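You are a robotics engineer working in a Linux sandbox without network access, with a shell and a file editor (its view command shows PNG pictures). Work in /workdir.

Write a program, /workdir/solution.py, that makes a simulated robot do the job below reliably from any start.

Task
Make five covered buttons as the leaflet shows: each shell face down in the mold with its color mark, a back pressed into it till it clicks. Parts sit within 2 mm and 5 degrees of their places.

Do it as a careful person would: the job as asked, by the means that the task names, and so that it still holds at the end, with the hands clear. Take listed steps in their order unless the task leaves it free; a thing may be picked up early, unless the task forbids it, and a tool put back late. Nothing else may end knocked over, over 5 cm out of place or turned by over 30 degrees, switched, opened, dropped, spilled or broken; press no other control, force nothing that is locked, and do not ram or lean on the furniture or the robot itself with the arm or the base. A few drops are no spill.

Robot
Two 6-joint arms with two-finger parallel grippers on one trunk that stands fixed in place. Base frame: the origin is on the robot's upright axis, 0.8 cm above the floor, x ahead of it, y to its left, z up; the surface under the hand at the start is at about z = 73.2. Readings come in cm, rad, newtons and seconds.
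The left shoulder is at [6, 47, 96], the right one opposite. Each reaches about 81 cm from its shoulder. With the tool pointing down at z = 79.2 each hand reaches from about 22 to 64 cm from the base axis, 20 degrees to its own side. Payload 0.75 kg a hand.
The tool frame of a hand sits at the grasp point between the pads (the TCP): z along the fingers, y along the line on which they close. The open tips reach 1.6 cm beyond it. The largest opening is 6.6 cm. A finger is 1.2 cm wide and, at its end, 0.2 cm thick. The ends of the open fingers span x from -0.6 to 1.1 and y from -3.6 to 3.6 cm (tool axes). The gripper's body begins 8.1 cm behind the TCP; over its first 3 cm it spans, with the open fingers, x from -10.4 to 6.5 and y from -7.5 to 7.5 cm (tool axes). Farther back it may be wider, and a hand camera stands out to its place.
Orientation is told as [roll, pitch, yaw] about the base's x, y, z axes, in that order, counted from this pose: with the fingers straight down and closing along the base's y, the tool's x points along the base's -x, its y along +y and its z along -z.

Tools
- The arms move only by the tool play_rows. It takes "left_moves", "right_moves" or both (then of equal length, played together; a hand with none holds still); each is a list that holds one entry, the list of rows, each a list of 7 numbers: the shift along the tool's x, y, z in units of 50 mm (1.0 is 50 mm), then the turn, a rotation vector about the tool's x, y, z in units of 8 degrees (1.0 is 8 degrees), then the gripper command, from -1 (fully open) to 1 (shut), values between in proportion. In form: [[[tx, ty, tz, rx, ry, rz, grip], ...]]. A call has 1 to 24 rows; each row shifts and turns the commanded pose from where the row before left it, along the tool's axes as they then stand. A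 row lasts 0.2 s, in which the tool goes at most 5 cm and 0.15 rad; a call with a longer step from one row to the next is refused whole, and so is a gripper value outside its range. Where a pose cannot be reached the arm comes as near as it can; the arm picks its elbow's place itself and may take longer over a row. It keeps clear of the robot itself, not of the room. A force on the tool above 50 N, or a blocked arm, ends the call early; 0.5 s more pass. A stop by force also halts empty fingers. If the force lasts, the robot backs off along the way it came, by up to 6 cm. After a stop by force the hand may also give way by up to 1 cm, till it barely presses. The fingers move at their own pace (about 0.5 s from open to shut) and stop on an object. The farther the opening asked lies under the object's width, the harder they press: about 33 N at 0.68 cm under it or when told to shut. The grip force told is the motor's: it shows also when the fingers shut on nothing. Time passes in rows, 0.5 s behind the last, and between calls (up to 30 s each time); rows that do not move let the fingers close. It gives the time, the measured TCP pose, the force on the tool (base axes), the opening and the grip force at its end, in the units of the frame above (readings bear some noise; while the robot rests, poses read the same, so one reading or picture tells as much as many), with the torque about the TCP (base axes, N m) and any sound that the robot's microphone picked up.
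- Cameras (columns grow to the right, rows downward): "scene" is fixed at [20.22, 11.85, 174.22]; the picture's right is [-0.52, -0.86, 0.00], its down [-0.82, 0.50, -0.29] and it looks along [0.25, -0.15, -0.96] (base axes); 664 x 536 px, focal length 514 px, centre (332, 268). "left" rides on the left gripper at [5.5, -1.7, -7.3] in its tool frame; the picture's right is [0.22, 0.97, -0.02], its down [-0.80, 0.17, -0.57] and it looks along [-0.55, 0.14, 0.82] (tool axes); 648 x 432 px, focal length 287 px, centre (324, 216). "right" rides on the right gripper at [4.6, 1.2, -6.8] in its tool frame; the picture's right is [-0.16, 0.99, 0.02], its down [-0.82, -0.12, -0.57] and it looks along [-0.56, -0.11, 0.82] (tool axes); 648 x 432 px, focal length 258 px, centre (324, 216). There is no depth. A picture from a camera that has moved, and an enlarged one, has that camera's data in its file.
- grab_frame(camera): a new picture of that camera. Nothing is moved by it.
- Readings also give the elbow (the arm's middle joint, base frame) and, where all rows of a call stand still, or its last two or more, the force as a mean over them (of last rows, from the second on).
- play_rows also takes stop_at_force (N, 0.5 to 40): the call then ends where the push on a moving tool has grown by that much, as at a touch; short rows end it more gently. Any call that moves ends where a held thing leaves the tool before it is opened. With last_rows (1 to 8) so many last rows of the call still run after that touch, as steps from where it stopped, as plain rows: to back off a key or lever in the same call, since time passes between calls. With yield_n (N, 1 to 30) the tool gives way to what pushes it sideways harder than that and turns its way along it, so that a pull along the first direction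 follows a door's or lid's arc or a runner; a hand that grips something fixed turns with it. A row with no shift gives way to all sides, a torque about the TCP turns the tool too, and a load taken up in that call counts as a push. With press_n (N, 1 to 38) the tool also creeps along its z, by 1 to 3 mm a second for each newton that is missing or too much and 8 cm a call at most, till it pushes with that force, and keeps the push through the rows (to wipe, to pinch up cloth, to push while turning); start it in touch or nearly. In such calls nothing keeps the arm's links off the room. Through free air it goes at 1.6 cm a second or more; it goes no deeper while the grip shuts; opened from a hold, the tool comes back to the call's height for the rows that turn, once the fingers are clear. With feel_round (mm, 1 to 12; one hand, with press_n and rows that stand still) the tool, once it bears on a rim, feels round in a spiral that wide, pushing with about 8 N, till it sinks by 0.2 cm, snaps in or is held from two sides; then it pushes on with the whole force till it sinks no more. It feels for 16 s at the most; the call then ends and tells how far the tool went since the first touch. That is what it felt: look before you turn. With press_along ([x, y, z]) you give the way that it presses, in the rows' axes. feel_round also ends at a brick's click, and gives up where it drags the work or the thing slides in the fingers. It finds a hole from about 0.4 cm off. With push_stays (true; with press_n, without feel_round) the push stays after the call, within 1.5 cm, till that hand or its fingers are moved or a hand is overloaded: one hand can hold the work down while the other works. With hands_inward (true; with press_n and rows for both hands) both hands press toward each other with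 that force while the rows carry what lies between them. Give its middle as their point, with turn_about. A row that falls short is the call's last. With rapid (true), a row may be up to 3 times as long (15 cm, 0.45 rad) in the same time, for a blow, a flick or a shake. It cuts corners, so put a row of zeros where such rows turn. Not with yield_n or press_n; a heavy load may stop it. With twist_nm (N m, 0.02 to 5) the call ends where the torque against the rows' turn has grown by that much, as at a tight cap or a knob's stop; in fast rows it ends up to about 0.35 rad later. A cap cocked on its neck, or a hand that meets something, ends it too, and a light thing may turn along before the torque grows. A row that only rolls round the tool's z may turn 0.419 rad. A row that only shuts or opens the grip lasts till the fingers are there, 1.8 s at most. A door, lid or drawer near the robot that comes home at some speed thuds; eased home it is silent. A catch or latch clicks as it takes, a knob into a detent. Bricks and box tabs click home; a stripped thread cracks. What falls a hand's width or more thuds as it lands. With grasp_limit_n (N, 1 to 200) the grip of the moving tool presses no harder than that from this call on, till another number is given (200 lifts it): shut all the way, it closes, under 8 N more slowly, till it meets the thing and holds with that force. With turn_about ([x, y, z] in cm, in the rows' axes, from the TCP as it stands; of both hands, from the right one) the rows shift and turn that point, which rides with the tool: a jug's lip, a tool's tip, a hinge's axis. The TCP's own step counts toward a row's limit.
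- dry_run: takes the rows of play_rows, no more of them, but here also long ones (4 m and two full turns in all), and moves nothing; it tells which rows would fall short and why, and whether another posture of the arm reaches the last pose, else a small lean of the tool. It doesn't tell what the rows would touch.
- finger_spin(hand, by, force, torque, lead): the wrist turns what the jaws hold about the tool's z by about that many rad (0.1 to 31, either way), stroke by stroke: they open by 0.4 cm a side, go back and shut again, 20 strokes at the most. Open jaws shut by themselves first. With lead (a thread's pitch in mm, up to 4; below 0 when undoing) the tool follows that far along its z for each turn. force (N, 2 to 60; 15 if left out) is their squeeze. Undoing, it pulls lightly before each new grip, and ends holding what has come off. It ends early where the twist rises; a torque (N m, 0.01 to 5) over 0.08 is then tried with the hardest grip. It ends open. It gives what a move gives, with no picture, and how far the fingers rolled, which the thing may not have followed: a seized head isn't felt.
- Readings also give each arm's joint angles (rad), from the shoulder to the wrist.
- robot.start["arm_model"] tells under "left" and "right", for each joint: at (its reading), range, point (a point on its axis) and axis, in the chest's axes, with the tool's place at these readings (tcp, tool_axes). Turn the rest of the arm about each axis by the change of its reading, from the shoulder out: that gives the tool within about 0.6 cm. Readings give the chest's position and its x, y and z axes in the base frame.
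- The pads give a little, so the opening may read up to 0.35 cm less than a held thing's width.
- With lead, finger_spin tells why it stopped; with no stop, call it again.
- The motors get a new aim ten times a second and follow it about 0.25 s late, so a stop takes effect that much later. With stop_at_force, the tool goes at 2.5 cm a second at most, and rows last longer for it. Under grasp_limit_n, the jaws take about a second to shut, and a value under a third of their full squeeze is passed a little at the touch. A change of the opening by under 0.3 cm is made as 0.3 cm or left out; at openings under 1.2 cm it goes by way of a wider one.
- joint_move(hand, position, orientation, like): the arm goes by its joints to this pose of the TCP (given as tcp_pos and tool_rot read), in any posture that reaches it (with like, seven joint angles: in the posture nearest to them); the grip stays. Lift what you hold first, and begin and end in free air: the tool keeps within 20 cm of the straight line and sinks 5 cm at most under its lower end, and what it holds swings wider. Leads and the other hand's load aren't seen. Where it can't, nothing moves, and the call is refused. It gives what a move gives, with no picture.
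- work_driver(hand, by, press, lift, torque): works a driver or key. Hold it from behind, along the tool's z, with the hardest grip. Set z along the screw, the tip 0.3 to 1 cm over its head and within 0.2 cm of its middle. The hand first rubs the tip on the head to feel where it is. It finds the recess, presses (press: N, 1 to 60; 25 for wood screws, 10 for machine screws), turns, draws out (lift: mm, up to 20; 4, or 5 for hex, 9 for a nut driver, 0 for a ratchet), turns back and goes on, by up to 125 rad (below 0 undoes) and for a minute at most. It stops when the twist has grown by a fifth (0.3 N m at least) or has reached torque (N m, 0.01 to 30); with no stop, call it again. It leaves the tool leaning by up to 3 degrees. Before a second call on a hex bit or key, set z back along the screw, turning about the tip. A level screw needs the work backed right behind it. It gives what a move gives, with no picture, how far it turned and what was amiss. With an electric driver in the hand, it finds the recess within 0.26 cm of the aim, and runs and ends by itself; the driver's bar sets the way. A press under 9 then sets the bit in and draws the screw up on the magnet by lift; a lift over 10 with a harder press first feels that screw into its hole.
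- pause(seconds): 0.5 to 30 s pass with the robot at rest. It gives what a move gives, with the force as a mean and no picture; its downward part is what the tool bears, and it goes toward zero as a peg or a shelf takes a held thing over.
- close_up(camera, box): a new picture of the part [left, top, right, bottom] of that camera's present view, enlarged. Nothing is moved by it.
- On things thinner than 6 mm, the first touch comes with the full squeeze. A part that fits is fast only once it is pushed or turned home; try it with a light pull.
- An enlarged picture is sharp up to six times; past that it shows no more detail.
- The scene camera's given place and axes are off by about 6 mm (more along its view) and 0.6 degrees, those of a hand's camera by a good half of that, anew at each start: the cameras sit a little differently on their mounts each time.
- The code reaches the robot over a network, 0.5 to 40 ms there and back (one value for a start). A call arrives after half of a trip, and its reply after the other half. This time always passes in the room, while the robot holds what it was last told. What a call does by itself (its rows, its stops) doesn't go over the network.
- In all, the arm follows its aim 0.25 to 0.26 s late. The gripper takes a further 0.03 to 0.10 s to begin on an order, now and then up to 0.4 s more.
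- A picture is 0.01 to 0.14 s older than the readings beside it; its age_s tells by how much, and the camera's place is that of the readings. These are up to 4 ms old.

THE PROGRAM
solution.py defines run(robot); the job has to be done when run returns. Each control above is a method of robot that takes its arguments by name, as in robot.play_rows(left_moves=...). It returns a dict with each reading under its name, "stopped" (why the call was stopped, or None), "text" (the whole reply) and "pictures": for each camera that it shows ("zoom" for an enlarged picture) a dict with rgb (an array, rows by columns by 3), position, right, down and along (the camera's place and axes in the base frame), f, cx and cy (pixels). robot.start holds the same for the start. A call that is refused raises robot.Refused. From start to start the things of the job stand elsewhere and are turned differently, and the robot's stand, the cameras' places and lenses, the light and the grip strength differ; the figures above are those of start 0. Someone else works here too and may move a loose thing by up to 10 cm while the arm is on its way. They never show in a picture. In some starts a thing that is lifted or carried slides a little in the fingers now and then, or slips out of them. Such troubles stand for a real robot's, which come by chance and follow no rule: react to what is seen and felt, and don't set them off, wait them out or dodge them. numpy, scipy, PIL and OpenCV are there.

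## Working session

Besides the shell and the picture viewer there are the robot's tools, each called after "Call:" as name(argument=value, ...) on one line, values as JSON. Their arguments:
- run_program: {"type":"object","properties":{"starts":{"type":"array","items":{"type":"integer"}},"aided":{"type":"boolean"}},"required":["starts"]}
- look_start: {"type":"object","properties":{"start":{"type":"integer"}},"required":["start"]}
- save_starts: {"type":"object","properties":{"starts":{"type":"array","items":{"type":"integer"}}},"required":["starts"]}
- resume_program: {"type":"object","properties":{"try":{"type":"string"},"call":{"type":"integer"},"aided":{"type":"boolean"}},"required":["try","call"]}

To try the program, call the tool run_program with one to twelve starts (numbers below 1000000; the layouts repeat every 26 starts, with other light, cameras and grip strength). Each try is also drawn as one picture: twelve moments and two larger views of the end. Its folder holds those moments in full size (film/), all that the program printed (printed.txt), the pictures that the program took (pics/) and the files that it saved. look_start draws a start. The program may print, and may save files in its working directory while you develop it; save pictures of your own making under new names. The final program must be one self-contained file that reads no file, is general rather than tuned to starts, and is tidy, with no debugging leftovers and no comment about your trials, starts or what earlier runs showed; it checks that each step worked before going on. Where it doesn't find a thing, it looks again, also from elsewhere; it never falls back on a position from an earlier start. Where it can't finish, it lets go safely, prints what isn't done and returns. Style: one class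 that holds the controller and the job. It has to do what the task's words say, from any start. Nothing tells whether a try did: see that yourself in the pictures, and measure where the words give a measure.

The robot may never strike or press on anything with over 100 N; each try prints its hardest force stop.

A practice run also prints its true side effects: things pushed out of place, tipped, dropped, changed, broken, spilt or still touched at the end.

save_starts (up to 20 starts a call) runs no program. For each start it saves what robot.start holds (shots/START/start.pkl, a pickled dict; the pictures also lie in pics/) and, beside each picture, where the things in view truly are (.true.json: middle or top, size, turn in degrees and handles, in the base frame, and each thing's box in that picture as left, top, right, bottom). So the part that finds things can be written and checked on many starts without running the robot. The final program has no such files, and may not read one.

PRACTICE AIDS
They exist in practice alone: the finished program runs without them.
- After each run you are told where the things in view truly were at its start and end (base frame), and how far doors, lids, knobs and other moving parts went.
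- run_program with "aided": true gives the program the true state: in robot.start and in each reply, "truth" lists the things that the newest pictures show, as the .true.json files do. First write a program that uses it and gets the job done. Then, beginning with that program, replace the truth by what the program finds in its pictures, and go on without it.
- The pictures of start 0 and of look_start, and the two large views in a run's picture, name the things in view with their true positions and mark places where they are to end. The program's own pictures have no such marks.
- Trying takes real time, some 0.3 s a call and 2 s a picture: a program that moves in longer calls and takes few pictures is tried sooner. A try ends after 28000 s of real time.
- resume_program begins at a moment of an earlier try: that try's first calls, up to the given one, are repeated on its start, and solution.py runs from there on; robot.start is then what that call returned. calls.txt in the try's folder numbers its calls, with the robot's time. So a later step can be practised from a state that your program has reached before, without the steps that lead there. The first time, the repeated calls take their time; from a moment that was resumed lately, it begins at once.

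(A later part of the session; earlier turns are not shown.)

```bash
cd /workdir && cat src/40_fit.py src/45_search.py
```

```text
    # ------------------------------------------------------------------ shapes in pictures

    @staticmethod
    def hide(view, solid):
        cv2.fillConvexPoly(view.hidden, cv2.convexHull(project(view, solid).astype(np.int32)), 1)

    def mask_fingers(self, arm, view):
        view.hidden = np.zeros(view.rgb.shape[:2], np.uint8)
        for side in (-1, 1):
            knuckle = list(product((-3, 1.5), side * (self.width(arm) / 2 + np.array([0.7, 4.2])), (-5.8, -8)))
            for solid in (finger_corners(side, self.width(arm), 6.5).reshape(-1, 3), knuckle):
                self.hide(view, apply(view.pose @ inverse(arm.eye), solid))
        view.hidden = cv2.dilate(view.hidden, np.ones((7, 7)))

    def mask_load(self, arm, view):
        if arm.load:
            part, T = arm.load.part, self.hand(arm) @ inverse(arm.load.held)
            self.hide(view, apply(T, np.vstack([ring(part.radius + 0.1, z)[:, 0] for z in (0, -part.foot)])))
        return view

    @staticmethod
    def slopes(rgb, blur):
        """The picture's two gradients, in units of the least step that counts as an edge."""
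        light = cv2.GaussianBlur(rgb.astype(np.float32), (0, 0), blur)
        level = cv2.blur(cv2.dilate(light, np.ones((7, 7))), (3, 3))
        level = 0.7 * level + 0.3 * level.mean(axis=2, keepdims=True) + 15
        gx, gy = (cv2.Sobel(light, -1, *order) / 8 / level for order in ((1, 0), (0, 1)))
        least = 0.006 + 2 * float(np.percentile(norm(gx[::5, ::5]), 35))
        return gx / least, gy / least

    @staticmethod
    def outline(view, shape, T, framed=True):
        """The visible edge samples of a shape at pose T: their points, pixels and normals in the picture."""
        points, runs, faces = placed(shape, T).transpose(1, 0, 2)
        pixels = project(view, points)
        normals = unit(project(view, points + 0.01 * runs) - pixels)[:, ::-1] * (1, -1)
        seen = (faces * unit(view.pose[:3, 3] - points)).sum(axis=1) > 0.1
        if framed:
            seen &= np.all((pixels > 2) & (pixels < np.array(view.rgb.shape[1::-1]) - 3), axis=1)
            if view.hidden is not None:
                seen[seen] = view.hidden[tuple(pixels[seen, ::-1].astype(int).T)] == 0
        return shape[seen, 0], pixels[seen], normals[seen]

    def matches(self, view, shape, T, grain):
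        """Slides the shape's outline at pose T over the picture: the best level shifts of T, with scores."""
        shrink = min(1, round(norm(T[:3, 3] - view.pose[:3, 3]) / view.f / grain, 1) + 0.05)
        if shrink not in view.fields:
            gx, gy = self.slopes(cv2.resize(view.rgb, None, fx=shrink, fy=shrink, interpolation=cv2.INTER_AREA), 0.8)
            field = ((gx + 1j * gy) ** 2).sum(axis=2)
            view.fields[shrink] = field / (np.abs(field) + 4)
        field = view.fields[shrink]
        _, pixels, normals = self.outline(view, shape, T, framed=False)
        cells = np.round((pixels - project(view, T[:3, 3])) * shrink).astype(int)
        half = np.abs(cells).max(initial=1)
        kernel = np.zeros((2 * half + 1,) * 2, np.complex64)
        np.add.at(kernel, tuple(half + cells.T[::-1]), (normals @ (1, 1j)) ** 2 / len(cells))
        score = sum(cv2.filter2D(part(field).copy(), -1, part(kernel).copy(), borderType=cv2.BORDER_CONSTANT)
                    for part in (np.real, np.imag))
        peaks = np.argwhere(score == ndimage.maximum_filter(score, 7))
        peaks = peaks[np.argsort(-score[tuple(peaks.T)])[:12]]
        rays = np.c_[(peaks[:, ::-1] + 0.5) / shrink - 0.5 - view.centre, np.full(len(peaks), view.f)] @ view.pose[:3, :3].T
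        eye = view.pose[:3, 3] - T[:3, 3]
        return [(pose(eye - ray * eye[2] / ray[2]) @ T, score[tuple(peak)]) for ray, peak in zip(rays, peaks)]

    def edge_table(self, view, shape, T, spread, span):
        """For each visible edge sample: its motion in pixels by each spread of the pose, and for each
        pixel within the span across it, the place and strength of the nearest edge in the picture."""
        points, pixels, normals = self.outline(view, shape, T)
        if not len(points):
            return np.zeros((0, 6)), *np.zeros((2, 0, 2 * span + 1))
        if view.slopes is None:
            view.slopes = self.slopes(view.rgb, 1.0)
        motion = [((project(view, apply(T @ pose(step[:3], step[3:]), points)) - pixels) * normals).sum(axis=1)
                  for step in 1e-3 * np.diag(spread)]
        offsets = np.arange(-span, span + 1)
        across = (pixels[:, None] + offsets[:, None] * normals[:, None]).astype(np.float32)
        gx, gy = (cv2.remap(slope, across, None, cv2.INTER_LINEAR) for slope in view.slopes)
        nx, ny = normals.T[..., None, None]
        step = norm(gx * nx + gy * ny)
        clean = np.maximum(step - 2 * norm(gx * ny - gy * nx), 0)
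        before, after = np.roll(step, 1, axis=1), np.roll(step, -1, axis=1)
        peak = (step > before) & (step > after) & (clean > 0.5)
        place = offsets + peak * (after - before) / np.maximum(4 * step - 2 * before - 2 * after, 1e-6)
        strength = peak * clean ** 2 / (clean ** 2 + 1)
        peak[:, 0], strength[:, [0, -1]] = True, 0
        nearest = tuple(ndimage.distance_transform_edt(~peak, (1e4, 1), False, True))
        return 1e3 * np.array(motion).T, place[nearest], strength[nearest]

    def fit(self, views, shape, T, spread, reach=8):
        """Fits a shape to pictures from pose T, which may be off by the spread (shifts and turns in its
        own axes) and by reach pixels. Gives the pose, and the share of its edges that are there."""
        spread, moved, share = np.array(spread, float), np.zeros(6), 0.0
        for reach, starts in ((reach, 60), (reach / 3 + 1, 30), (1, 1)):
            span = int(3 * reach + 5)
            J, place, strength = map(np.vstack, zip(*(self.edge_table(v, shape, T, spread, span) for v in views)))
            if len(J) < 30:
                return T, 0.0
            squares, rows = (J[:, :, None] * J[:, None]).reshape(-1, 36), np.arange(len(J))
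            scatter = np.linalg.cholesky(inverse(np.eye(6) + J.T @ J / len(J) / reach ** 2))
            x = self.random.normal(size=(starts, 6)) @ scatter.T * np.linspace(0, 1.2, starts)[:, None] ** 0.5
            for width in np.r_[np.geomspace(1 + reach / 2, 1.2, 9), 1.2, 1.2]:
                shift = x @ J.T
                cells = np.clip(np.round(shift).astype(int) + span, 0, 2 * span)
                miss = place[rows, cells] - shift
                weight = strength[rows, cells] / (1 + (miss / width) ** 4)
                pull = (weight * miss) @ J / (2 * width) ** 2 - x - moved
                normal = (weight @ squares).reshape(-1, 6, 6) / (2 * width) ** 2 + np.eye(6)
                x = x + np.linalg.solve(normal, pull[..., None])[..., 0]
            best = np.argmax(weight.mean(axis=1) - 0.004 * norm(x + moved) ** 2)
            step, moved, share = x[best] * spread, moved + x[best], weight[best].mean()
            T = T @ pose(step[:3], step[3:])
        return T, share

    def evidence(self, view, part, T):
        """How well both the rings and the finer detail of a part show at pose T, from 0 to 1."""
        shares = []
        for shape, fewest in ((part.body, 70), (part.detail, 14)):
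            _, place, strength = self.edge_table(view, shape, T, np.ones(6), 5)
            shares.append(np.sum(strength[:, 5] / (1 + (place[:, 5] / 1.5) ** 4)) / max(len(place), fewest))
        return np.sqrt(np.prod(shares))

    def recognise(self, view, part, T, within, doubt, leans, turns):
        """Finds a part within so many cm of pose T, leaning from it by one of the leans and turned by one of the turns."""
        toward = view.pose[:3, 3] - T[:3, 3]
        facing = [T] + [T @ lean for lean in leans[1:] if (T @ lean)[:3, 2] @ unit(toward) > 0.4]
        guesses = [match for start in facing
                   for match in [m for m in self.matches(view, part.rings, start, 0.05) if apart(m[0], T) < within][:3]]
        guesses = [guess for guess, score in sorted(guesses, key=lambda match: -match[1])[:6] if score > 0.3]
        spread = [doubt] * 3 + [0.12 if len(leans) > 1 else 0.03] * 2 + [turns[1] if len(turns) > 1 else 0.02]
        reach, fits = 1 + 0.06 * view.f / norm(toward), []
        for guess in guesses + [T]:
            found, _ = best_of(self.fit([view], part.shape, guess @ spin(turn), spread, reach) for turn in np.resize(turns, max(3, len(turns))))
            fits.append((found, self.evidence(view, part, found)))
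            if fits[-1][1] > SURE + 0.15:
                break
        return best_of(fits)

    def calibrate_fingers(self, arm, views):
        """Finds where the camera sits against the fingertips, from pictures of the open hand."""
        views = [Record(**{**vars(view), "pose": arm.eye, "hidden": None}) for view in views]
        shape, spread = fingers_shape(self.width(arm)), [.4] * 3 + [.004] * 3
        tips, _ = best_of(self.fit(views[:-1], shape, np.eye(4), spread, 10) for _ in range(4))
        tips, share = self.fit(views, shape, tips, spread, 2)
        arm.eye = inverse(tips) @ arm.eye
        return share

    # ------------------------------------------------------------------ finding the things

    def make_part(self, kind, size):
        r = SHELL_RADIUS[size]
        if kind == "shell":
            body, detail = shell_rings(r), pleats_shape(r)
            rings = np.vstack([body, ring(0.62 * r, -SHELL_DEPTH)])
            turns, foot, top = np.arange(3) * 2 * np.pi / 39, SHELL_HEIGHT, 0
        else:
            r -= 0.3
            rings, body, detail = back_rings(r), back_rings(r), shank_shape()
            turns, foot, top = np.arange(10) * np.pi / 10, DISC_HEIGHT, SHANK[2]
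        rings, body, detail = (placed(shape, scale=self.scale) for shape in (rings, body, detail))
        return Record(kind=kind, size=size, pose=None, colour=None, turns=turns, rings=rings, body=body, detail=detail,
                      shape=np.vstack([body, detail]), radius=r * self.scale, foot=foot * self.scale, top=top * self.scale)

    def mold_pose(self, mold):
        return self.block @ pose((0, mold.along * self.scale, 0))

    def seat(self, mold, kind):
        """Where a shell or a back ends up."""
        height = SHELL_HEIGHT - MOLD_DEPTH - (kind == "back") * (SHELL_DEPTH - DISC_HEIGHT)
        return raised(self.mold_pose(mold), height * self.scale)

    def mold_shape(self, mold):
        radius, content = SHELL_RADIUS[mold.size], mold.back or mold.shell
        inside = placed(mold_inside(radius), scale=self.scale)
        if content:
            inside = placed(content.body, inverse(self.mold_pose(mold)) @ self.seat(mold, content.kind))
        return np.vstack([placed(mold_outside(radius), scale=self.scale), inside])

    def block_shape(self, origin=0):
        return np.vstack([placed(self.mold_shape(m), pose((0, (m.along - origin) * self.scale, 0))) for m in self.molds])

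    def fit_block(self, views, T, doubt):
        T = pose((*T[:2, 3], MOLD_TOP * self.scale)) @ spin(yaw_of(T))
        reach = doubt * views[-1].f / (views[-1].pose[2, 3] + 3)
        return self.fit(views, self.block_shape(), T, [doubt, doubt, doubt, 1e-4, 1e-4, doubt / 10], reach)

    def spot_block(self, view, scales):
        """The row of rings in a picture that is most like the molds: its pose and scale, or None."""
        top, rings = self.top_view(view), []
        for (size, radius), scale in product(SHELL_RADIUS.items(), scales):
            below = pose((*view.pose[:2, 3], MOLD_TOP * scale))
            matches = self.matches(top, ring((radius + MOLD_WALL) * scale, 0), below, 0.1)
            rings += [(size, T[:3, 3], score) for T, score in matches[:6] if score > 0.4]
        rows, own = [(None, 1.3)], [[(at, score) for size, at, score in rings if size == m.size] for m in self.molds]
        for (a, mine), (b, others) in combinations(zip(self.molds, own), 2):
            for (first, _), (second, _) in product(mine, others):
                left = (first - second) / (a.along - b.along)
                if min(scales) - 0.04 < norm(left) < max(scales) + 0.04 and left @ self.base[:3, 1] > 0:
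                    middle = first - a.along * left
                    score = sum(max([score - norm(at - middle - mold.along * left) ** 2 for at, score in seen] + [0])
                                for mold, seen in zip(self.molds, own))
                    rows.append(((pose(middle) @ spin(np.arctan2(-left[0], left[1])), norm(left)), score))
        return best_of(rows)[0]

    def track_block(self, arm, mold=None):
        """Renews the block's pose from the hand's camera, finest about a mold. Gives the picture, or None."""
        view = self.mask_load(arm, self.look(arm))
        T, share = self.fit_block([view], self.block, 0.25)
        if share < SURE:
            row = self.spot_block(view, [self.scale])
            T, share = best_of([(T, share), self.fit_block([view], row[0] if row else T, 0.4)])
        if mold and share > 0.5 * SURE:
            close = self.mask_load(arm, self.zoom(arm, view, apply(T, (0, mold.along * self.scale, 0)), 4.5))
            T, share = self.fit_block([view, close], T, 0.08)[0], max(share, self.fit_block([close], T, 0.08)[1])
        if share < 0.7 * SURE:
            return None
        self.block = T
        return view

    def survey(self, arms, near):
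        """Takes the cameras from one viewpoint over the table to the next, the nearest to a pose first."""
        nearest = min(arms, key=lambda arm: apart(self.base @ pose(arm.points[1]), near))
        places = [(nearest, pose(near[:3, 3]) @ spin(yaw_of(self.home)))]
        places += [(arm, self.home @ pose((x, arm.side * y, 0)) @ spin(arm.side * np.radians(yaw)))
                   for arm in arms for x, y, yaw in VIEWPOINTS]
        for arm, place in sorted(places, key=lambda entry: apart(entry[1], near)):
            arm.opening = OPEN
            if self.face(arm, place @ pose((-4, 0, 1.5 - place[2, 3])), 26):
                yield arm

    def face(self, arm, place, distance):
        """Takes the hand's camera to where it shows a place clear of the fingers. False if it cannot."""
        sight = DOWN @ pose(-apply(arm.eye @ pose(turn=(arm.half_view - 0.2, 0, 0)), distance * UP))
        hands = np.array([place @ spin(yaw) @ pose(turn=(0, -pitch, 0)) @ sight
                          for yaw, pitch in product(np.linspace(-1.4, 1.4, 15), np.linspace(-0.2, 0.7, 10))])
        cost = self.strain(arm, hands) + 8 * hands[:, 2, 2] - 4 * hands[:, :3, 1] @ place[:3, 1]
        if cost.min() < np.inf:
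            self.travel(arm, hands[cost.argmin()])
        return cost.min() < np.inf

    def find_block(self):
        """Looks for the block and measures it with both cameras, which also makes the arms count the
        mat's cells alike."""
        self.home = self.base @ pose((50, 0, MAT_HEIGHT + MOLD_TOP))
        for arm in self.survey(self.arms, self.home @ pose((0, 3, 0))):
            row = self.spot_block(self.look(arm), [0.93, 1.0, 1.07])
            if row is None:
                continue
            self.block, self.scale = row
            other = self.other(arm)
            theirs, own = self.measure_block(other), self.measure_block(arm)
            if theirs is not None and own is not None and apart(own, self.block) < 1 and abs(theirs[2, 3] / own[2, 3] - 1) < 0.01:
                other.error[6:8] += CELL * np.round(gap(theirs, own)[:2] / CELL)
                self.block, self.home, self.scale = own, own, (theirs[2, 3] + own[2, 3]) / 2 / MOLD_TOP
                return
        raise Mishap("the mold block is not to be found")

    def measure_block(self, arm):
        """Looks at the arm's half of the block, for the things' scale and the marks. Gives its pose, or None."""
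        middle = (-1.5, arm.side * MOLDS[0][1] / 2, 0)
        self.face(arm, self.block @ pose(middle), 23)
        view = self.look(arm)
        T = (self.spot_block(view, [self.scale]) or [self.block])[0]
        close, eye = self.zoom(arm, view, apply(T, middle), 7), view.pose[:3, 3]
        for views, doubt in (([view], 0.5), ([view], 0.3), ([view, close], 0.2), ([view, close], 0.1)):
            T, share = best_of(self.fit_block(views, T, doubt) for _ in range(3))
            growth = eye[2] / (eye[2] - T[2, 3] + MOLD_TOP * self.scale)
            T, self.scale = pose((growth - 1) * (T[:3, 3] - eye)) @ T, self.scale * growth
        for mold in self.molds:
            if mold.along * arm.side >= 0:
                mold.mark = self.colour(view, apply(T, ring(0.3, 0)[:, 0] + (MARK + (0, mold.along, 0)) * self.scale))
        return T if share > 0.8 * SURE else None

    def refind_block(self):
        for arm in self.survey([arm for arm in self.arms if not arm.load], self.block):
            if self.track_block(arm):
                return
        raise Mishap("the mold block is not to be found")

    @staticmethod
    def colour(view, points):
        """The hue at these points, as a unit vector."""
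        samples = cv2.remap(view.rgb, project(view, points)[None].astype(np.float32), None, cv2.INTER_LINEAR,
                            borderMode=cv2.BORDER_REPLICATE)
        light = np.median(np.log(samples[0] + 10.0), axis=0)
        return unit(light - light.mean())

    def suits(self, part, mold, kind):
        if part.kind != kind or part.size != mold.size:
            return False
        return kind == "back" or mold is max((m for m in self.molds if m.size == mold.size), key=lambda m: m.mark @ part.colour)

    def missing(self, kind):
        """The sizes of the shells or backs that are still needed and whose place is not known."""
        needed = Counter(mold.size for mold in self.molds if not getattr(mold, kind))
        return list(needed - Counter(part.size for part in self.loose if part.kind == kind))

    def blobs(self, view):
        """A top view that is bright where something small stands out from plain ground."""
        top = self.top_view(view, 350, 0.2)
        odd = np.abs(np.log((top.rgb + 15.0) / (cv2.medianBlur(top.rgb, 45) + 15.0))).max(axis=2)
        solid = np.minimum(cv2.blur(odd, (2, 2)) / 0.2, 1) * top.seen
        for operation, width in ((cv2.MORPH_CLOSE, 5), (cv2.MORPH_OPEN, 7)):
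            solid = cv2.morphologyEx(solid, operation, cv2.getStructuringElement(cv2.MORPH_ELLIPSE, (width, width)))
        around = cv2.GaussianBlur(solid, (0, 0), 20) / (cv2.GaussianBlur(top.seen, (0, 0), 20) + 0.01)
        return cv2.resize(cv2.GaussianBlur(solid, (0, 0), 3) - around + 0.1, None, fx=2, fy=2)

    def scan(self, arm, kind):
        """Adds the missing shells or backs that the hand's camera shows to the loose parts."""
        view, guesses, tried = self.look(arm), [], []
        top, blobs = self.top_view(view), self.blobs(view)
        for size in self.missing(kind):
            part = self.make_part(kind, size)
            below = pose((*view.pose[:2, 3], 2.3 if kind == "shell" else 1.0))
            for lean in LEANS:
                if lean[1, 2] < 1e-6 and not 0 < tilt_of(lean) < 0.4:
                    for T, score in self.matches(top, part.rings, below @ lean, 0.1):
                        cell = tuple(project(top, T[:3, 3])[::-1].astype(int))
                        stray = self.disturbed and self.over_block(along_sight(view, T, MOLD_TOP))
                        guesses.append(((score - 0.1) * (0.55 * top.seen[cell] if stray else blobs[cell]), pose(T[:3, 3])))
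        for score, T in sorted(guesses, key=lambda guess: -guess[0]):
            if score < 0.18 or len(tried) > 7 or not self.missing(kind):
                break
            known = [(part.pose, part.radius) for part in self.loose] + [(place, 1.8) for place in tried]
            known += [(self.mold_pose(mold), 2) for mold in self.molds if getattr(mold, kind) or not self.disturbed]
            if all(apart(along_sight(view, T, place[2, 3]), place) > radius for place, radius in known):
                tried.append(T)
                self.identify(self.zoom(arm, view, T[:3, 3], 3.2), kind, T)

    def over_block(self, T):
        return np.all(np.abs(apply(inverse(self.block), T[:3, 3]) / self.scale - BLOCK_MIDDLE)[:2] < BLOCK_HALF)

    def identify(self, view, kind, T):
        """Adds the missing part that shows about pose T, if there is one, to the loose parts."""
        if self.over_block(along_sight(view, T, MOLD_TOP)):
            T = along_sight(view, T, 3.3 if kind == "shell" else 2.8)
        parts = [self.make_part(kind, size) for size in self.missing(kind)]
        for leans, needed in ((LEANS[:1], SURE + 0.12), (LEANS, SURE)):
            (part, found), share = best_of(((part, found), share) for part in parts
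                                           for found, share in [self.recognise(view, part, T, 1.5, 1.0, leans, part.turns)])
            if share > needed:
                part.pose, part.colour = found, self.colour(view, apply(found, ring(part.radius - 0.2, -0.05)[:, 0]))
                if not self.is_drawing(view, part) and all(apart(other.pose, found) > 1.5 for other in self.loose):
                    self.loose.append(part)
                return

    def is_drawing(self, view, part):
        """Whether a supposed part is a picture on the leaflet: behind the block, amid thin dark lines."""
        light = cv2.GaussianBlur(view.rgb.mean(axis=2), (0, 0), 1) + 15
        ink = cv2.morphologyEx(light, cv2.MORPH_CLOSE, np.ones((7, 7))) > 1.3 * light
        radii = norm(np.dstack(np.indices(ink.shape)[::-1]) - project(view, part.pose[:3, 3]))
        radii *= norm(part.pose[:3, 3] - view.pose[:3, 3]) / (view.f * part.radius)
        return (inverse(self.home) @ part.pose)[0, 3] > 12 and ink[(radii > 1.2) & (radii < 3)].mean() > 0.015

    def sight(self, arm, part, within):
        """The true pose of a part that is expected at its pose, or None."""
        T = part.pose
        view = self.zoom(arm, self.look(arm), T[:3, 3], part.radius + 0.4 + within / 2)
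        found, share = self.recognise(view, part, T, within, within / 3, LEANS[:1], part.turns)
        if share < SURE + 0.15:
            leaning = self.recognise(view, part, pose(T[:3, 3]), within, within / 3, LEANS, part.turns)
            found, share = leaning if leaning[1] > share + 0.05 else (found, share)
        expected = norm(gap(found, T)[:3]) < 0.3 and found[:3, 2] @ T[:3, 2] > 0.997
        return self.turned_alike(part, found) if share > SURE - 0.12 * expected else None

    def stays(self, arm, shape, T):
        """False if a new picture tells that a shape is no longer at pose T."""
        found, share = self.fit([self.mask_load(arm, self.look(arm))], shape, T, [0.1] * 3 + [0.005] * 3, 2)
        return not 0 < share < 0.6 * SURE and apart(found, T) < 0.2

    @staticmethod
    def turned_alike(part, found):
        """Of the poses in which a part looks as found, the one that is turned most like its last pose."""
        turn = yaw_of(inverse(found) @ part.pose)
        return found @ spin(turn if part.kind == "shell" else np.pi * round(turn / np.pi))
```

```bash
cd /workdir && cat src/50_plan.py; cat src/90_run.py; cat dev/full.py dev/build.sh dev/sum.py
```

```text
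    # ------------------------------------------------------------------ planning

    def grasps(self, part):
        """Ways to hold a part: the hand's pose in the part's frame before and after the fingers have shut
        on it, the width held, and a cost. A back turns to suit fingers that come askew."""
        found = []
        for pitch, shallow in product(np.radians(np.arange(-35, 51, 5)), (0, 1)):
            lean, dip = pose(turn=(0, -pitch, 0)) @ DOWN, 0.5 * abs(np.sin(pitch))
            cost = ((pitch - 0.1) / 0.5) ** 2 + 3 * shallow
            if part.kind == "shell":
                held = pose((0.55 * np.sin(pitch), 0, dip - 0.5 * self.scale + 0.2 * shallow)) @ lean
                found += [(turn @ held, turn @ held, 2 * part.radius, cost + 20 * max(pitch - 0.62, 0)) for turn in SPINS]
                continue
            for k, skew, roll in [(1, 0, 0), (3, 0, 0), *product((0, 2), (-0.5, -0.25, 0, 0.25, 0.5), (-0.25, 0, 0.25))]:
                tips = spin(k * np.pi / 2) @ pose((0.3 * np.sin(pitch), 0, 0.25 + 0.8 * dip + 0.25 * shallow))
                found.append((tips @ spin(skew) @ pose(turn=(roll, 0, 0)) @ lean, tips @ lean,
                              SHANK[1 - k % 2] * self.scale, cost + 1 + 12 * abs(skew) + 30 * abs(roll) + END_GRIP * (k % 2)))
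        return [np.array(column) for column in zip(*found)]

    def strain(self, arm, hands, margin=0.04):
        """How awkward each hand pose is for the arm; infinite where it is out of reach."""
        q, room = self.postures(arm, hands)
        above = self.postures(arm, raised(hands, 5))[1]
        trunk = apply(inverse(self.base), hands[..., :3, 3] - 21.6 * hands[..., :3, 2])[..., 0] - TRUNK_FRONT
        cost = (np.maximum(0.3 - room, 0) / 0.15) ** 2 + (np.maximum(5 - trunk, 0) / 3) ** 2 + (q[..., 3] / 1.5) ** 2 + (q[..., 5] / 3) ** 2
        return np.where((room > margin) & (above > margin - 0.04) & (trunk > 30 * margin - 1), cost, np.inf)

    def obstacles(self, but=None):
        """Upright boxes with round corners, as pose of the top's middle, half sides and corner radius."""
        found = [(self.block @ pose(BLOCK_MIDDLE * self.scale), BLOCK_HALF * self.scale, 0)]
        parts = [(part, part.pose) for part in self.loose if part is not but]
        for mold in self.molds:
            found.append((self.mold_pose(mold), 0, (SHELL_RADIUS[mold.size] + MOLD_WALL) * self.scale))
            parts += [(part, self.seat(mold, part.kind)) for part in (mold.shell, mold.back) if part]
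        for part, T in parts:
            found += [(raised(pose(T[:3, 3]), part.radius * np.sin(tilt_of(T))), 0, part.radius),
                      (pose(apply(T, UP * part.top)), 0, 0.7)]
        return found

    def crowding(self, arm, hands, widths, but):
        """A cost for each hand pose that comes near the things or the table; infinite where it touches them."""
        fingers = np.array([finger_corners(side, 0, length)[1, 1] for side in (-1, 1) for length in (0, 1, 2, 3.5)]).reshape(-1, 3)
        body = [(x, side * y, -9.7) for x, y in ((6.5, 3), (2, 7.5), (-2, 7.5), (-10.4, 3.5)) for side in (-1, 1)]
        points = np.vstack([fingers, body, arm.eye[:3, 3] + (1.5, 0, 0.5)])
        spread = np.outer(np.sign(points[:, 1]) * (points[:, 2] > -5), (0, 0.5, 0))
        margin = np.where(points[:, 2] > -5, 0, 1.3)
        points = (points + spread * (widths + 0.8)[:, None, None]) @ hands[:, :3, :3].transpose(0, 2, 1) + hands[:, None, :3, 3]
        clear = points[..., 2]
        for T, half, radius in self.obstacles(but):
            local = apply(inverse(T), points)
            clear = np.minimum(clear, np.maximum(norm(np.maximum(np.abs(local[..., :2]) - half, 0)) - radius - 0.1, local[..., 2]))
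        clear = (clear - margin).min(axis=1)
        return np.where(clear > 0, (np.maximum(0.4 - clear, 0) / 0.25) ** 2, np.inf)

    def costs(self, arm, hands, widths, but=None, margin=0.04):
        cost = self.strain(arm, hands, margin)
        fair = np.isfinite(cost)
        cost[fair] += self.crowding(arm, hands[fair], np.broadcast_to(widths, cost.shape)[fair], but)
        return cost

    def plan(self, part, T, goal):
        """The best arm and grasp to take a part from pose T to one of a goal's poses."""
        best = Record(cost=np.inf)
        before, after, widths, cost = self.grasps(part)
        for arm in self.arms:
            take = cost + self.costs(arm, T @ before, widths, part)
            few = np.argsort(take)[:400]
            total = take[few] + goal.costs[:, None] + self.costs(arm, raised(goal.poses, 0.2)[:, None] @ after[few], widths[few], part, goal.margin)
            choice = few[total.min(axis=0).argmin()]
            if total.min() < best.cost:
                best = Record(cost=total.min(), arm=arm, before=before[choice], after=after[choice], width=widths[choice])
        return best

    def seat_goal(self, mold, kind):
        """A part's poses in its seat. A shank is to run along the block, as on the leaflet, unless that keeps failing."""
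        askew = np.abs(SPINS[:, 0, 0]) * (kind == "back")
        return Record(poses=self.seat(mold, kind) @ SPINS, costs=ASKEW * (askew > 0.01) * (self.mishaps < 5) + 5 * askew,
                      margin=0.04 if kind == "shell" else 0.08)

    def rest_goal(self, part, mold, spot):
        """A part's poses at a spot on the mat, with the cost of going on from there to its seat."""
        poses, onward = raised(spot, part.foot) @ SPINS[::2], self.seat_goal(mold, part.kind)
        costs = [self.plan(part, T, onward).cost for T in poses[:1 if part.kind == "shell" else len(poses) // 2]]
        return Record(poses=poses, costs=np.resize(np.minimum(costs, 3 * ASKEW), len(poses)), margin=0.04)

    def spots(self, part):
        """Free spots on the mat between the boards, those first that both arms reach best."""
        found = []
        for x, y in sorted(product(range(29, 58, 2), range(-12, 13, 3)), key=lambda at: np.hypot(at[0], 50 + abs(at[1]))):
            spot = pose(apply(self.base, (x, y, MAT_HEIGHT)))
            ahead, aside, _ = apply(inverse(self.home), spot[:3, 3])
            clear = min(norm(np.maximum(np.abs(apply(inverse(T), spot[:3, 3])[:2]) - half, 0)) - radius
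                        for T, half, radius in self.obstacles(part))
            if clear > part.radius + 3 and (ahead < -13 or abs(aside) < 10) and all(apart(spot, T) > 5 for T in found + self.bad_spots):
                found.append(spot)
        return found[:4]

    def route(self, part, mold):
        """A plan for a part's next move: to its seat, or to a spot from which the other hand or grasp gets there."""
        best = self.plan(part, part.pose, self.seat_goal(mold, part.kind))
        best.rest = None
        for spot in self.spots(part):
            if best.cost > (ASKEW if best.rest else 2 * DETOUR):
                rest = self.rest_goal(part, mold, spot)
                plan = self.plan(part, part.pose, rest)
                plan.cost, plan.rest = plan.cost + DETOUR, rest
                best = min(best, plan, key=lambda way: way.cost)
        if best.cost == np.inf:
            raise Mishap(f"a {part.size} {part.kind} lies out of reach")
        return best

    def release_pose(self, arm, goal):
        """The best hand pose that brings the held part to a goal."""
        load = arm.load
        upright = pose(load.held[:3, 3]) @ spin(yaw_of(load.held @ inverse(load.planned))) @ pose(turn=turn_of(load.planned))
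        grasps = np.array([spin(turn) @ held for held in (load.held, upright) for turn in (0, -0.035, 0.035)])
        hands = goal.poses[:, None] @ grasps
        cost = self.costs(arm, raised(hands, 0.45), load.width, load.part, goal.margin - 0.03) + goal.costs[:, None]
        cost += [2 * norm(gap(grasp, load.held)[3:] / 0.035) ** 2 for grasp in grasps]
        if not cost.min() < load.worst:
            raise Mishap(f"a {load.part.size} {load.part.kind} cannot be put down as it is held")
        return hands.reshape(-1, 4, 4)[cost.argmin()]

    def lookout(self, arm, hand, part):
        """A pose above this hand pose from which the camera has the whole part in view."""
        back = unit((hand @ arm.eye)[:3, 1] * (-1, -1, 0))
        above = raised(hand, 3.2 + 3 * abs(hand[2, 1]))
        for _ in range(14):
            _, down, along = apply(inverse(above @ arm.eye), part.pose[:3, 3] + (part.radius + 0.8) * back)
            if np.arctan2(-down, along) < arm.half_view or self.strain(arm, pose(back / 2) @ above, 0) == np.inf:
                break
            above = pose(back / 2) @ above
        while self.crowding(arm, raised(above, -1.2)[None], np.array([OPEN]), part)[0] == np.inf:
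            above = raised(above, 0.5)
        return above


def run(robot):
    maker = ButtonMaker(robot)
    maker.attempt(maker.work)
    maker.finish()
def print(*a): log('PRINT',*a)
def fmt(x):
    if isinstance(x,np.ndarray): return show(x) if x.shape==(4,4) else str(x) if x.size<7 else '#'
    if isinstance(x,Record):
        d=vars(x)
        if 'kind' in d: return x.size+' '+x.kind
        if 'side' in d: return x.name
        if 'along' in d: return f'mold{x.along}'
        if 'rgb' in d: return f'v{d.get("n")}'
        if 'before' in d: return f'plan({x.arm.name} {x.cost:.1f} w{x.width:.1f} pitch{np.degrees(np.arcsin(-x.after[2,0])):.0f} skew{np.degrees(norm(gap(x.before,x.after)[3:])):.0f} z{x.after[2,3]:.2f} rest={bool(d.get("rest"))})'
        return '.'
    if callable(x): return ''
    if isinstance(x,(tuple,list)): return '('+' '.join(map(fmt,x))+')' if len(x)<5 else '*'
    return f'{x:.2f}' if isinstance(x,(float,np.floating)) else str(x)
class Full(Logged):
    st=None; steps=[]
    def near(b,part,T):
        c=[t for t in b.robot.truth or [] if 'button '+part.kind in t['name']]
        if not c or T is None: return ''
        t=min(c,key=lambda t:norm(apply(b.base,t['centre'])[:2]-T[:2,3])); return f"true {apply(b.base,t['centre'])[:2]} d{t['size'][0]} yaw {t['yaw']+np.degrees(yaw_of(b.base)):.0f} tilt {t['tilt']}"
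    def recognise(b,view,part,T,within,doubt,leans,turns):
        r=super().recognise(view,part,T,within,doubt,leans,turns)
        if not hasattr(part,'kind'): b.quiet.append(r[1]); return r
        b.views[view.n].setdefault('rec',[]).append((part.kind,part.size,T,within,doubt,len(leans),r,b.scale))
        log('    rec',fmt(view),fmt(part),len(leans),fmt(r),b.near(part,r[0]) if r[1]>.35 else ''); return r
    def stays(b,arm,shape,T):
        r=super().stays(arm,shape,T); log('    stays',b.robot.n,r,'block' if arm.load else 'part',b.lastfit[1],gap(T,b.lastfit[0])[:3]); return r
    def fit(b,*a):
        b.lastfit=super().fit(*a); return b.lastfit
    def colour(b,*a):
        r=super().colour(*a); log('    colour',r); return r
    def settle(b,arm,hand,*a):
        n=b.robot.n; b.st=[(b.joints(arm),arm.aim,gap(hand,b.hand(arm))[:3],b.true_forward(arm,b.joints(arm))[1][:3])]; b.steps.append((n,a,b.st)); r=super().settle(arm,hand,*a); b.st=None; log('    settle',b.robot.n,b.robot.n-n,gap(hand,b.hand(arm))[:3],'Fz',b.reading[arm.name+'_contact_force'][2]); return r
    def grip(b,arm,*a):
        r=super().grip(arm,*a); log('    grip',b.robot.n,b.width(arm),b.reading[arm.name+'_gripper_force']); return r
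    def measure_load(b,arm,*a):
        b.quiet=[]; r=super().measure_load(arm,*a); g=gap(arm.load.planned,arm.load.held); p=arm.load.part; T=b.hand(arm)@inverse(arm.load.held)
        b.views[b.robot.n]['rec']=[(p.kind,p.size,p.pose,.9,.3,1,(T,max(b.quiet)),b.scale)]
        log('    held',b.robot.n,r,np.array(b.quiet),g[:3],np.round(np.degrees(g[3:])),show(T),b.near(p,T)); b.quiet=None; return r
    def play(b,arm,*a,**k):
        r=super().play(arm,*a,**k)
        if b.st: b.st.append((b.joints(arm),arm.aim))
        if getattr(b,'goal',None) is not None and b.reading[arm.name+'_contact_force'][2]>5: log('      press',b.robot.n,gap(b.goal,b.hand(arm))[:3],b.reading[arm.name+'_contact_force'])
        return r
    def bring_over(b,*a):
        b.goal=None; b.goal=super().bring_over(*a); return b.goal
    def let_go(b,*a):
        b.goal=None; return super().let_go(*a)
    def install(b,arm,mold):
        p=arm.load.part; super().install(arm,mold); log('  SEATED',fmt(p),fmt(mold),show(inverse(b.seat(mold,p.kind))@p.pose))
def wrap(name,pre):
    def f(b,*a,**k):
        if pre: log(f'{name} n={b.robot.n} t={b.reading["t"]:.0f} cpu={time.process_time():.0f}',*map(fmt,a))
        r=getattr(ButtonMaker,name)(b,*a,**k)
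        if not pre: log('   ',name,b.robot.n,*[fmt(x) for x in a if not isinstance(x,np.ndarray)],'->',fmt(r))
        return r
    setattr(Full,name,f)
for n in 'complete take set_down press_back seat_shell scan find_block refind_block straighten'.split(): wrap(n,1)
for n in 'route fit_block spot_block calibrate_fingers'.split(): wrap(n,0)
def run(robot):
    b=Full(robot)
    try: b.work()
    except Exception: log(traceback.format_exc())
    log('END',f'{b.scale:.4f}',[t['size'] for t in robot.start.get('truth') or [] if t['name']=='mold block'],[(bool(m.shell),bool(m.back)) for m in b.molds]); b.dump(); pickle.dump(b.steps,open('steps.pkl','wb'))
cd /workdir; cat src/*.py dev/tail.py $1 > solution.py; python3 -m py_compile solution.py
import sys,re
for d in sys.argv[1:]:
    out=[]
    for l in open(d+'/log.txt'):
        l=re.sub(' +',' ',l.strip())
        if l.startswith('complete'): w=l.split(); out.append(f'\n {w[1][2:]} {w[-2][4:]}{w[-1][0]}')
        elif l.startswith('scan'): out.append('scan')
        elif l.startswith('refind') or l.startswith('straighten'): out.append(l.split()[0].upper()+l.split()[1])
        elif l.startswith('route'):
            m=re.search(r'plan\((\w)\w+ (\S+) w(\S+) pitch(\S+) skew(\S+) .*rest=(\w)',l); out.append(f"{m[1]}{float(m[2]):.0f}p{m[4]}"+(f'k{m[5]}' if m[5]!='0' else '')+('E' if 1<float(m[3])<1.6 else '')+('>' if m[6]=='T' else ''))
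        elif l.startswith('PRINT'): out.append('['+l[6:].replace('Trying again: ','')[:50]+']')
        elif l.startswith('held'):
            v=[[float(x) for x in g.split()] for g in re.findall(r'\[(.*?)\]',l)[:3]]
            if len(v)>2 and ('False' in l or max(map(abs,v[1]))>.25 or max(map(abs,v[2]))>4): out.append(f'H{l.split()[2][0]}{max(map(abs,v[1]))}/{max(map(abs,v[2])):.0f}')
        elif l.startswith('stays') and 'False' in l: out.append('~'+l[6:].replace('False ',''))
        elif 'sure False' in l: out.append('?')
        elif l.startswith('!!') and 'snap' not in l: out.append(l[:85])
        elif l.startswith('END') or 'Error' in l or 'Mishap:' in l: out.append('\n '+l)
        elif l.startswith('SEATED'):
            m=re.search(r'\[(.*)\] yaw (\S+) tilt (\S+)',l); v=[float(x) for x in m[1].split()]
            if max(map(abs,v))>.12 or float(m[3])>0 or ('back' in l and abs(abs(float(m[2]))-90)>3): out.append(f'S{v} {m[2]} t{m[3]}')
    s=' '.join(out); s=re.sub(r'\n (?=[^\n]{0,32}\n)','| ',s)
    print('==',d,s)
```

```bash
cd /workdir && cat src/60_job.py
```

```text
    # ------------------------------------------------------------------ handling

    def station(self, arm, x, y, z, yaw=0, pitch=0):
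        """A hand pose on the arm's own side of the table."""
        return (self.base @ pose((x, arm.side * y, MAT_HEIGHT + z)) @ spin(arm.side * np.radians(yaw))
                @ pose(turn=(0, -np.radians(pitch), 0)) @ DOWN)

    def park(self, arm):
        if not arm.parked:
            self.cross(arm, self.station(arm, *PARK, 14, -45) if not arm.load else self.station(arm, *PARK, CLEAR_HEIGHT + 1, -45))
            arm.parked = True

    def cross(self, arm, hand, near=1.5):
        """Takes the hand to a pose; unless that is near, up clear of the things, across and down."""
        now = self.hand(arm)
        if apart(now, hand) > near or norm(gap(now, hand)[3:]) > 0.3:
            for height in (CLEAR_HEIGHT, CLEAR_HEIGHT + 3):
                begin, end = (raised(T, max(0, height - T[2, 3])) for T in (now, hand))
                if self.level_way(arm, begin, end) is not None:
                    break
            if begin[2, 3] > now[2, 3] + 0.4:
                self.move(arm, begin, rest=0)
            if end[2, 3] > hand[2, 3]:
                self.move(arm, end, rest=0)
        self.move(arm, hand)

    def travel(self, arm, hand):
        """Gets the other arm out of the way and takes the hand to a pose."""
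        self.park(self.other(arm))
        arm.parked = False
        self.cross(arm, hand)

    def calibrate_hands(self):
        for arm in self.arms:
            self.look(arm)
        for arm in self.arms[::-1]:
            views = []
            for where in [(32, 20, 24, 0, -10), (40, 25, 15, 30, 10), (38, 30, 20, -70, -20), (28, 12, 14, -45, 0), (26, 20, 10, 0, 0)]:
                self.travel(arm, self.station(arm, *where))
                views.append(self.look(arm))
                if len(views) > 3 and self.calibrate_fingers(arm, views + [self.zoom(arm, views[-1], self.hand(arm)[:3, 3], 4)]) > SURE:
                    break
            else:
                raise Mishap(f"the {arm.name} camera does not show its fingers")

    def unlist(self, part):
        self.loose = [other for other in self.loose if other is not part]

    def lost(self, part, how):
        self.unlist(part)
        self.disturbed, self.last_seen = True, part.pose
        return Mishap(f"a {part.size} {part.kind} {how}")

    def watch(self, arm, hand, part):
        """Renews the pose of a part from above a hand pose."""
        arm.opening = OPEN
        self.travel(arm, self.lookout(arm, hand, part))
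        found = self.sight(arm, part, 1.5)
        if found is None and self.face(arm, pose(part.pose[:3, 3]) @ spin(self.random.uniform(-1, 1)), 18):
            found = self.sight(arm, part, 3)
        if found is None:
            raise self.lost(part, "is not where it was")
        part.pose = found if tilt_of(found) > 0.06 else pose(found[:3, 3]) @ spin(yaw_of(found))

    def take(self, part, mold):
        """Picks up a part that is meant for a mold. Gives the plan by which it is held."""
        plan = self.route(part, mold)
        for count in range(6):
            arm, expected = plan.arm, part.pose
            self.watch(arm, part.pose @ plan.before, part)
            change, hand = gap(expected, part.pose), part.pose @ plan.before
            if norm(change[:3]) > 1 or norm(change[3:]) > 0.25 or self.strain(arm, hand, 0.02) == np.inf:
                plan = self.route(part, mold)
                continue
            self.hover(arm, hand, plan.width)
            if self.stays(arm, part.body, part.pose) or count > 1:
                break
        else:
            raise Mishap(f"a {part.size} {part.kind} does not show clearly")
        if self.reach_down(arm, hand):
            offset = apply(inverse(hand), self.hand(arm)[:3, 3]) * (1, 0, 1)
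            self.grip(arm, 0, 3)
            if abs(self.width(arm) + 0.1 - plan.width) < 0.22:
                arm.load = Record(part=part, planned=plan.after, held=plan.after @ pose(offset), width=plan.width,
                                  worst=np.inf if plan.rest else plan.cost + ASKEW / 2)
                return plan
        self.let_go(arm, max(plan.width, self.width(arm) - 0.5))
        raise Mishap(f"the fingers missed a {part.size} {part.kind}")

    def hover(self, arm, hand, width):
        """Takes the fingers to just above a hand pose, opened for something of this width."""
        arm.opening = min(width + 1.2, OPEN)
        self.cross(arm, drawn_back(hand, 1.3), 3.5)

    def reach_down(self, arm, hand):
        return self.settle(arm, drawn_back(hand, 1.0), 0.12, 0.25) and self.settle(arm, hand, 0.1, 0.08)

    def check_load(self, arm):
        part = arm.load.part
        part.pose = self.hand(arm) @ inverse(arm.load.held)
        if self.width(arm) < 0.2:
            arm.load, arm.opening = None, OPEN
            raise self.lost(part, "slipped out of the fingers")

    def measure_load(self, arm, wide):
        """Renews how the part sits in the fingers, between which it may have slid or swung. False if unclear."""
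        self.check_load(arm)
        load, part, fits = arm.load, arm.load.part, []
        view = self.zoom(arm, wide, part.pose[:3, 3], part.radius + 0.85)
        whole = Record(rings=part.rings, shape=part.shape, body=part.shape, detail=part.shape)
        turns = part.turns if part.kind == "shell" else [0]
        swings = [pose(turn=0.2 * k * load.held[:3, 1]) for k in sorted(range(-4, 5), key=abs)]
        for within, leans, odds in ((0.2, swings[:1], 0.1), (0.9, swings[:1], 0.01), (0.9, swings, 0)):
            found, share = self.recognise(view, whole, part.pose, within, within / 3, leans, turns)
            fits.append((found, share + odds))
        found, share = best_of(fits)
        if share > SURE:
            load.held = inverse(self.turned_alike(part, found)) @ self.hand(arm)
        return share > SURE

    def let_go(self, arm, width):
        """Takes the arm's weight off the fingers, opens them and draws them up."""
        aim = arm.aim.copy()
        aim[1] += min(0, arm.sag + 0.6 * LAG_FALLING[1] - self.lead(arm))
        self.glide(arm, aim, 1.5, rest=0)
        self.grip(arm, width + 1.2)
        arm.load, hand = None, self.hand(arm)
        self.move(arm, drawn_back(hand, 1.6 + 3 * abs(hand[2, 1])), rest=0)
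        arm.opening = OPEN

    def set_down(self, arm, goal):
        """Puts the held part on the mat."""
        part = arm.load.part
        self.travel(arm, raised(self.release_pose(arm, goal), 2.5))
        self.measure_load(arm, self.look(arm))
        hand = self.release_pose(arm, goal)
        self.travel(arm, raised(hand, 0.6))
        self.settle(arm, raised(hand, 0.08), 0.5, 0.08, 4)
        self.check_load(arm)
        self.let_go(arm, arm.load.width)
        self.watch(arm, hand, part)
        if tilt_of(part.pose) > 0.15:
            self.bad_spots.append(part.pose)

    def unload(self, arm, mold):
        """Puts down a part that is still held after a mishap."""
        self.measure_load(arm, self.look(arm))
        arm.load.worst = np.inf
        for spot in self.spots(arm.load.part):
            goal = self.rest_goal(arm.load.part, mold, spot)
            try:
                self.release_pose(arm, goal)
            except Mishap:
                continue
            return self.set_down(arm, goal)
        self.drop_off(arm)

    def drop_off(self, arm):
        """Lowers the held part onto the mat however it sits in the fingers."""
        part = arm.load.part
        hand = self.spots(part)[0] @ pose(turn=turn_of(self.station(arm, 0, 0, 0, -60, 10)))
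        sits = hand @ inverse(arm.load.held)
        hand = raised(hand, -min(placed(shape, sits)[:, 0, 2].min() for shape in (part.shape, ring(0.7 * part.radius, -part.foot))))
        self.travel(arm, raised(hand, 0.8 - min(hand[2, 3], 0)))
        self.settle(arm, raised(hand, 0.1), 0.5, 0.1, 3)
        self.check_load(arm)
        self.let_go(arm, self.width(arm))
        raise self.lost(part, "had to be put down askew")

    def bring_over(self, arm, mold):
        """Carries the held part to just over its seat. Gives the hand pose at which it is seated."""
        part = arm.load.part
        for count in range(5):
            expected = self.release_pose(arm, self.seat_goal(mold, part.kind))
            part.pose = self.seat(mold, part.kind)
            self.travel(arm, self.lookout(arm, expected, part))
            self.check_load(arm)
            view = self.track_block(arm, mold)
            if view is None:
                self.refind_block()
                continue
            if not self.measure_load(arm, view) and self.mishaps < 3:
                raise Mishap(f"a {part.size} {part.kind} does not show clearly in the fingers")
            hand = self.release_pose(arm, self.seat_goal(mold, part.kind))
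            if apart(hand, expected) < 1.2 and norm(gap(hand, expected)[3:]) < 0.3:
                self.move(arm, raised(hand, 1.2))
                if self.stays(arm, self.block_shape(mold.along), self.mold_pose(mold)) or count > 2:
                    return hand
        raise Mishap("the mold does not show clearly")

    def seat_shell(self, arm, mold):
        """Lowers the held shell into the mold, as far as the fingers can follow. Gives the hand's pose."""
        hand = self.bring_over(arm, mold)
        self.settle(arm, raised(hand, 0.9), 0.08, 0.15)
        tips = np.abs(self.hand(arm)[2, :2]) @ (0.55, arm.load.width / 2)
        release = max(0.15, MOLD_TOP * self.scale + 0.2 + tips - hand[2, 3])
        self.settle(arm, raised(hand, release), 0.08, 0.07, 6)
        self.check_load(arm)
        return hand

    def press_back(self, arm, mold):
        """Presses the held back into the mold's shell until it clicks. Gives the hand's pose."""
        self.clicked = False
        for _ in range(3):
            hand = self.bring_over(arm, mold)
            self.settle(arm, raised(hand, 0.6), 0.05, 0.15)
            self.settle(arm, raised(hand, 0.25), 0.1, 0.08, 2)
            self.check_load(arm)
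            eased = arm.aim
            push = -self.true_forward(arm, self.joints(arm))[1][2] / STIFFNESS
            self.play(arm, [eased + 3 * push, eased + 5 * push])
            miss = gap(hand, self.hand(arm))
            if self.clicked or miss[2] < (0.45 if norm(miss[:2]) < 0.12 else 0.22):
                for force in range(8, 66, 4):
                    heard = self.clicked
                    if not self.play(arm, [eased + force * push]) or heard or self.pressure(arm) > HARDEST_PRESS:
                        break
            self.glide(arm, eased, 1.0)
            if self.clicked:
                return hand
        raise Mishap("the back does not click")

    def straighten(self, arm, hand, part, width):
        """Shuts the fingers once more on a pressed back, which turns its shank into line with them."""
        self.hover(arm, hand, width)
        if self.stays(arm, part.body, part.pose) and self.reach_down(arm, hand):
            self.grip(arm, 0, 3)
        self.let_go(arm, width)
        self.watch(arm, hand, part)

    def install(self, arm, mold):
        """Puts the held part in its seat, lets go, and checks that it sits there."""
        load, part = arm.load, arm.load.part
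        if part.kind == "shell":
            hand = self.seat_shell(arm, mold)
        else:
            hand, mold.back = self.press_back(arm, mold), part
            self.unlist(part)
        meant = part.pose = hand @ inverse(load.held)
        self.let_go(arm, load.width)
        self.watch(arm, hand, part)
        miss = gap(meant, part.pose)
        if mold.back and 0.06 < abs(miss[5]) < 0.5:
            self.straighten(arm, pose((*miss[:2], 0.1)) @ hand, part, load.width)
        if not self.is_seated(part, mold):
            self.track_block(arm)
        if self.is_seated(part, mold):
            setattr(mold, part.kind, part)
            self.unlist(part)

    def is_seated(self, part, mold):
        miss = gap(self.seat(mold, part.kind), part.pose)
        return norm(miss[:2]) < 0.25 and abs(miss[2]) < 0.25 and tilt_of(part.pose) < 0.07

    # ------------------------------------------------------------------ the job

    def fetchable(self, mold, kind):
        """The loose part for a mold. Those of its kind whose place is not known are looked for first."""
        def suitable():
            return [part for part in self.loose if self.suits(part, mold, kind)]

        if self.last_seen is not None or not suitable():
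            tray = self.home @ pose((TRAY[0], TRAY[1] * (1 if kind == "shell" else -1), 0))
            for count, arm in enumerate(self.survey(self.arms, tray if self.last_seen is None else self.last_seen)):
                self.scan(arm, kind)
                if not self.missing(kind) or suitable() and count >= (2 if self.last_seen is None else 7):
                    break
            self.last_seen = None
        if not suitable():
            raise Mishap(f"a {mold.size} {kind} is not to be found")
        return min(suitable(), key=lambda part: apart(part.pose, self.block))

    def complete(self, mold, kind):
        """Brings the shell or the back into a mold, by as many moves as it takes."""
        part, self.mishaps = None, 0
        for _ in range(16):
            try:
                for arm in self.arms:
                    if arm.load:
                        self.unload(arm, mold)
                if not any(other is part for other in self.loose):
                    part = self.fetchable(mold, kind)
                plan = self.take(part, mold)
                if plan.rest:
                    self.set_down(plan.arm, plan.rest)
                else:
                    self.install(plan.arm, mold)
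            except Mishap as mishap:
                self.mishaps += 1
                print("Trying again:", mishap)
            if getattr(mold, kind):
                return
        raise Mishap(f"a {mold.size} {kind} does not get to its seat")

    def work(self):
        self.base = self.find_mat()
        self.arms = [self.make_arm("left"), self.make_arm("right")]
        self.calibrate_hands()
        self.find_block()
        for size, kind in product(SHELL_RADIUS, ("shell", "back")):
            for mold in self.molds:
                if mold.size == size and (kind == "shell" or mold.shell):
                    self.attempt(self.complete, mold, kind)

    def attempt(self, step, *arguments):
        try:
            step(*arguments)
        except (Mishap, self.robot.Refused) as mishap:
            print("Giving up:", mishap)

    def finish(self):
        """Puts down what is still held, takes the hands clear and tells what is not done."""
        for arm in self.arms:
            if arm.load:
                self.attempt(self.drop_off, arm)
        for arm in self.arms:
            self.attempt(self.park, arm)
        for mold in self.molds:
            if not mold.back:
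                print(f"Not done: a {mold.size} button lacks its {'back' if mold.shell else 'shell and its back'}.")
        if all(mold.back for mold in self.molds):
            print("All five buttons are made.")
```

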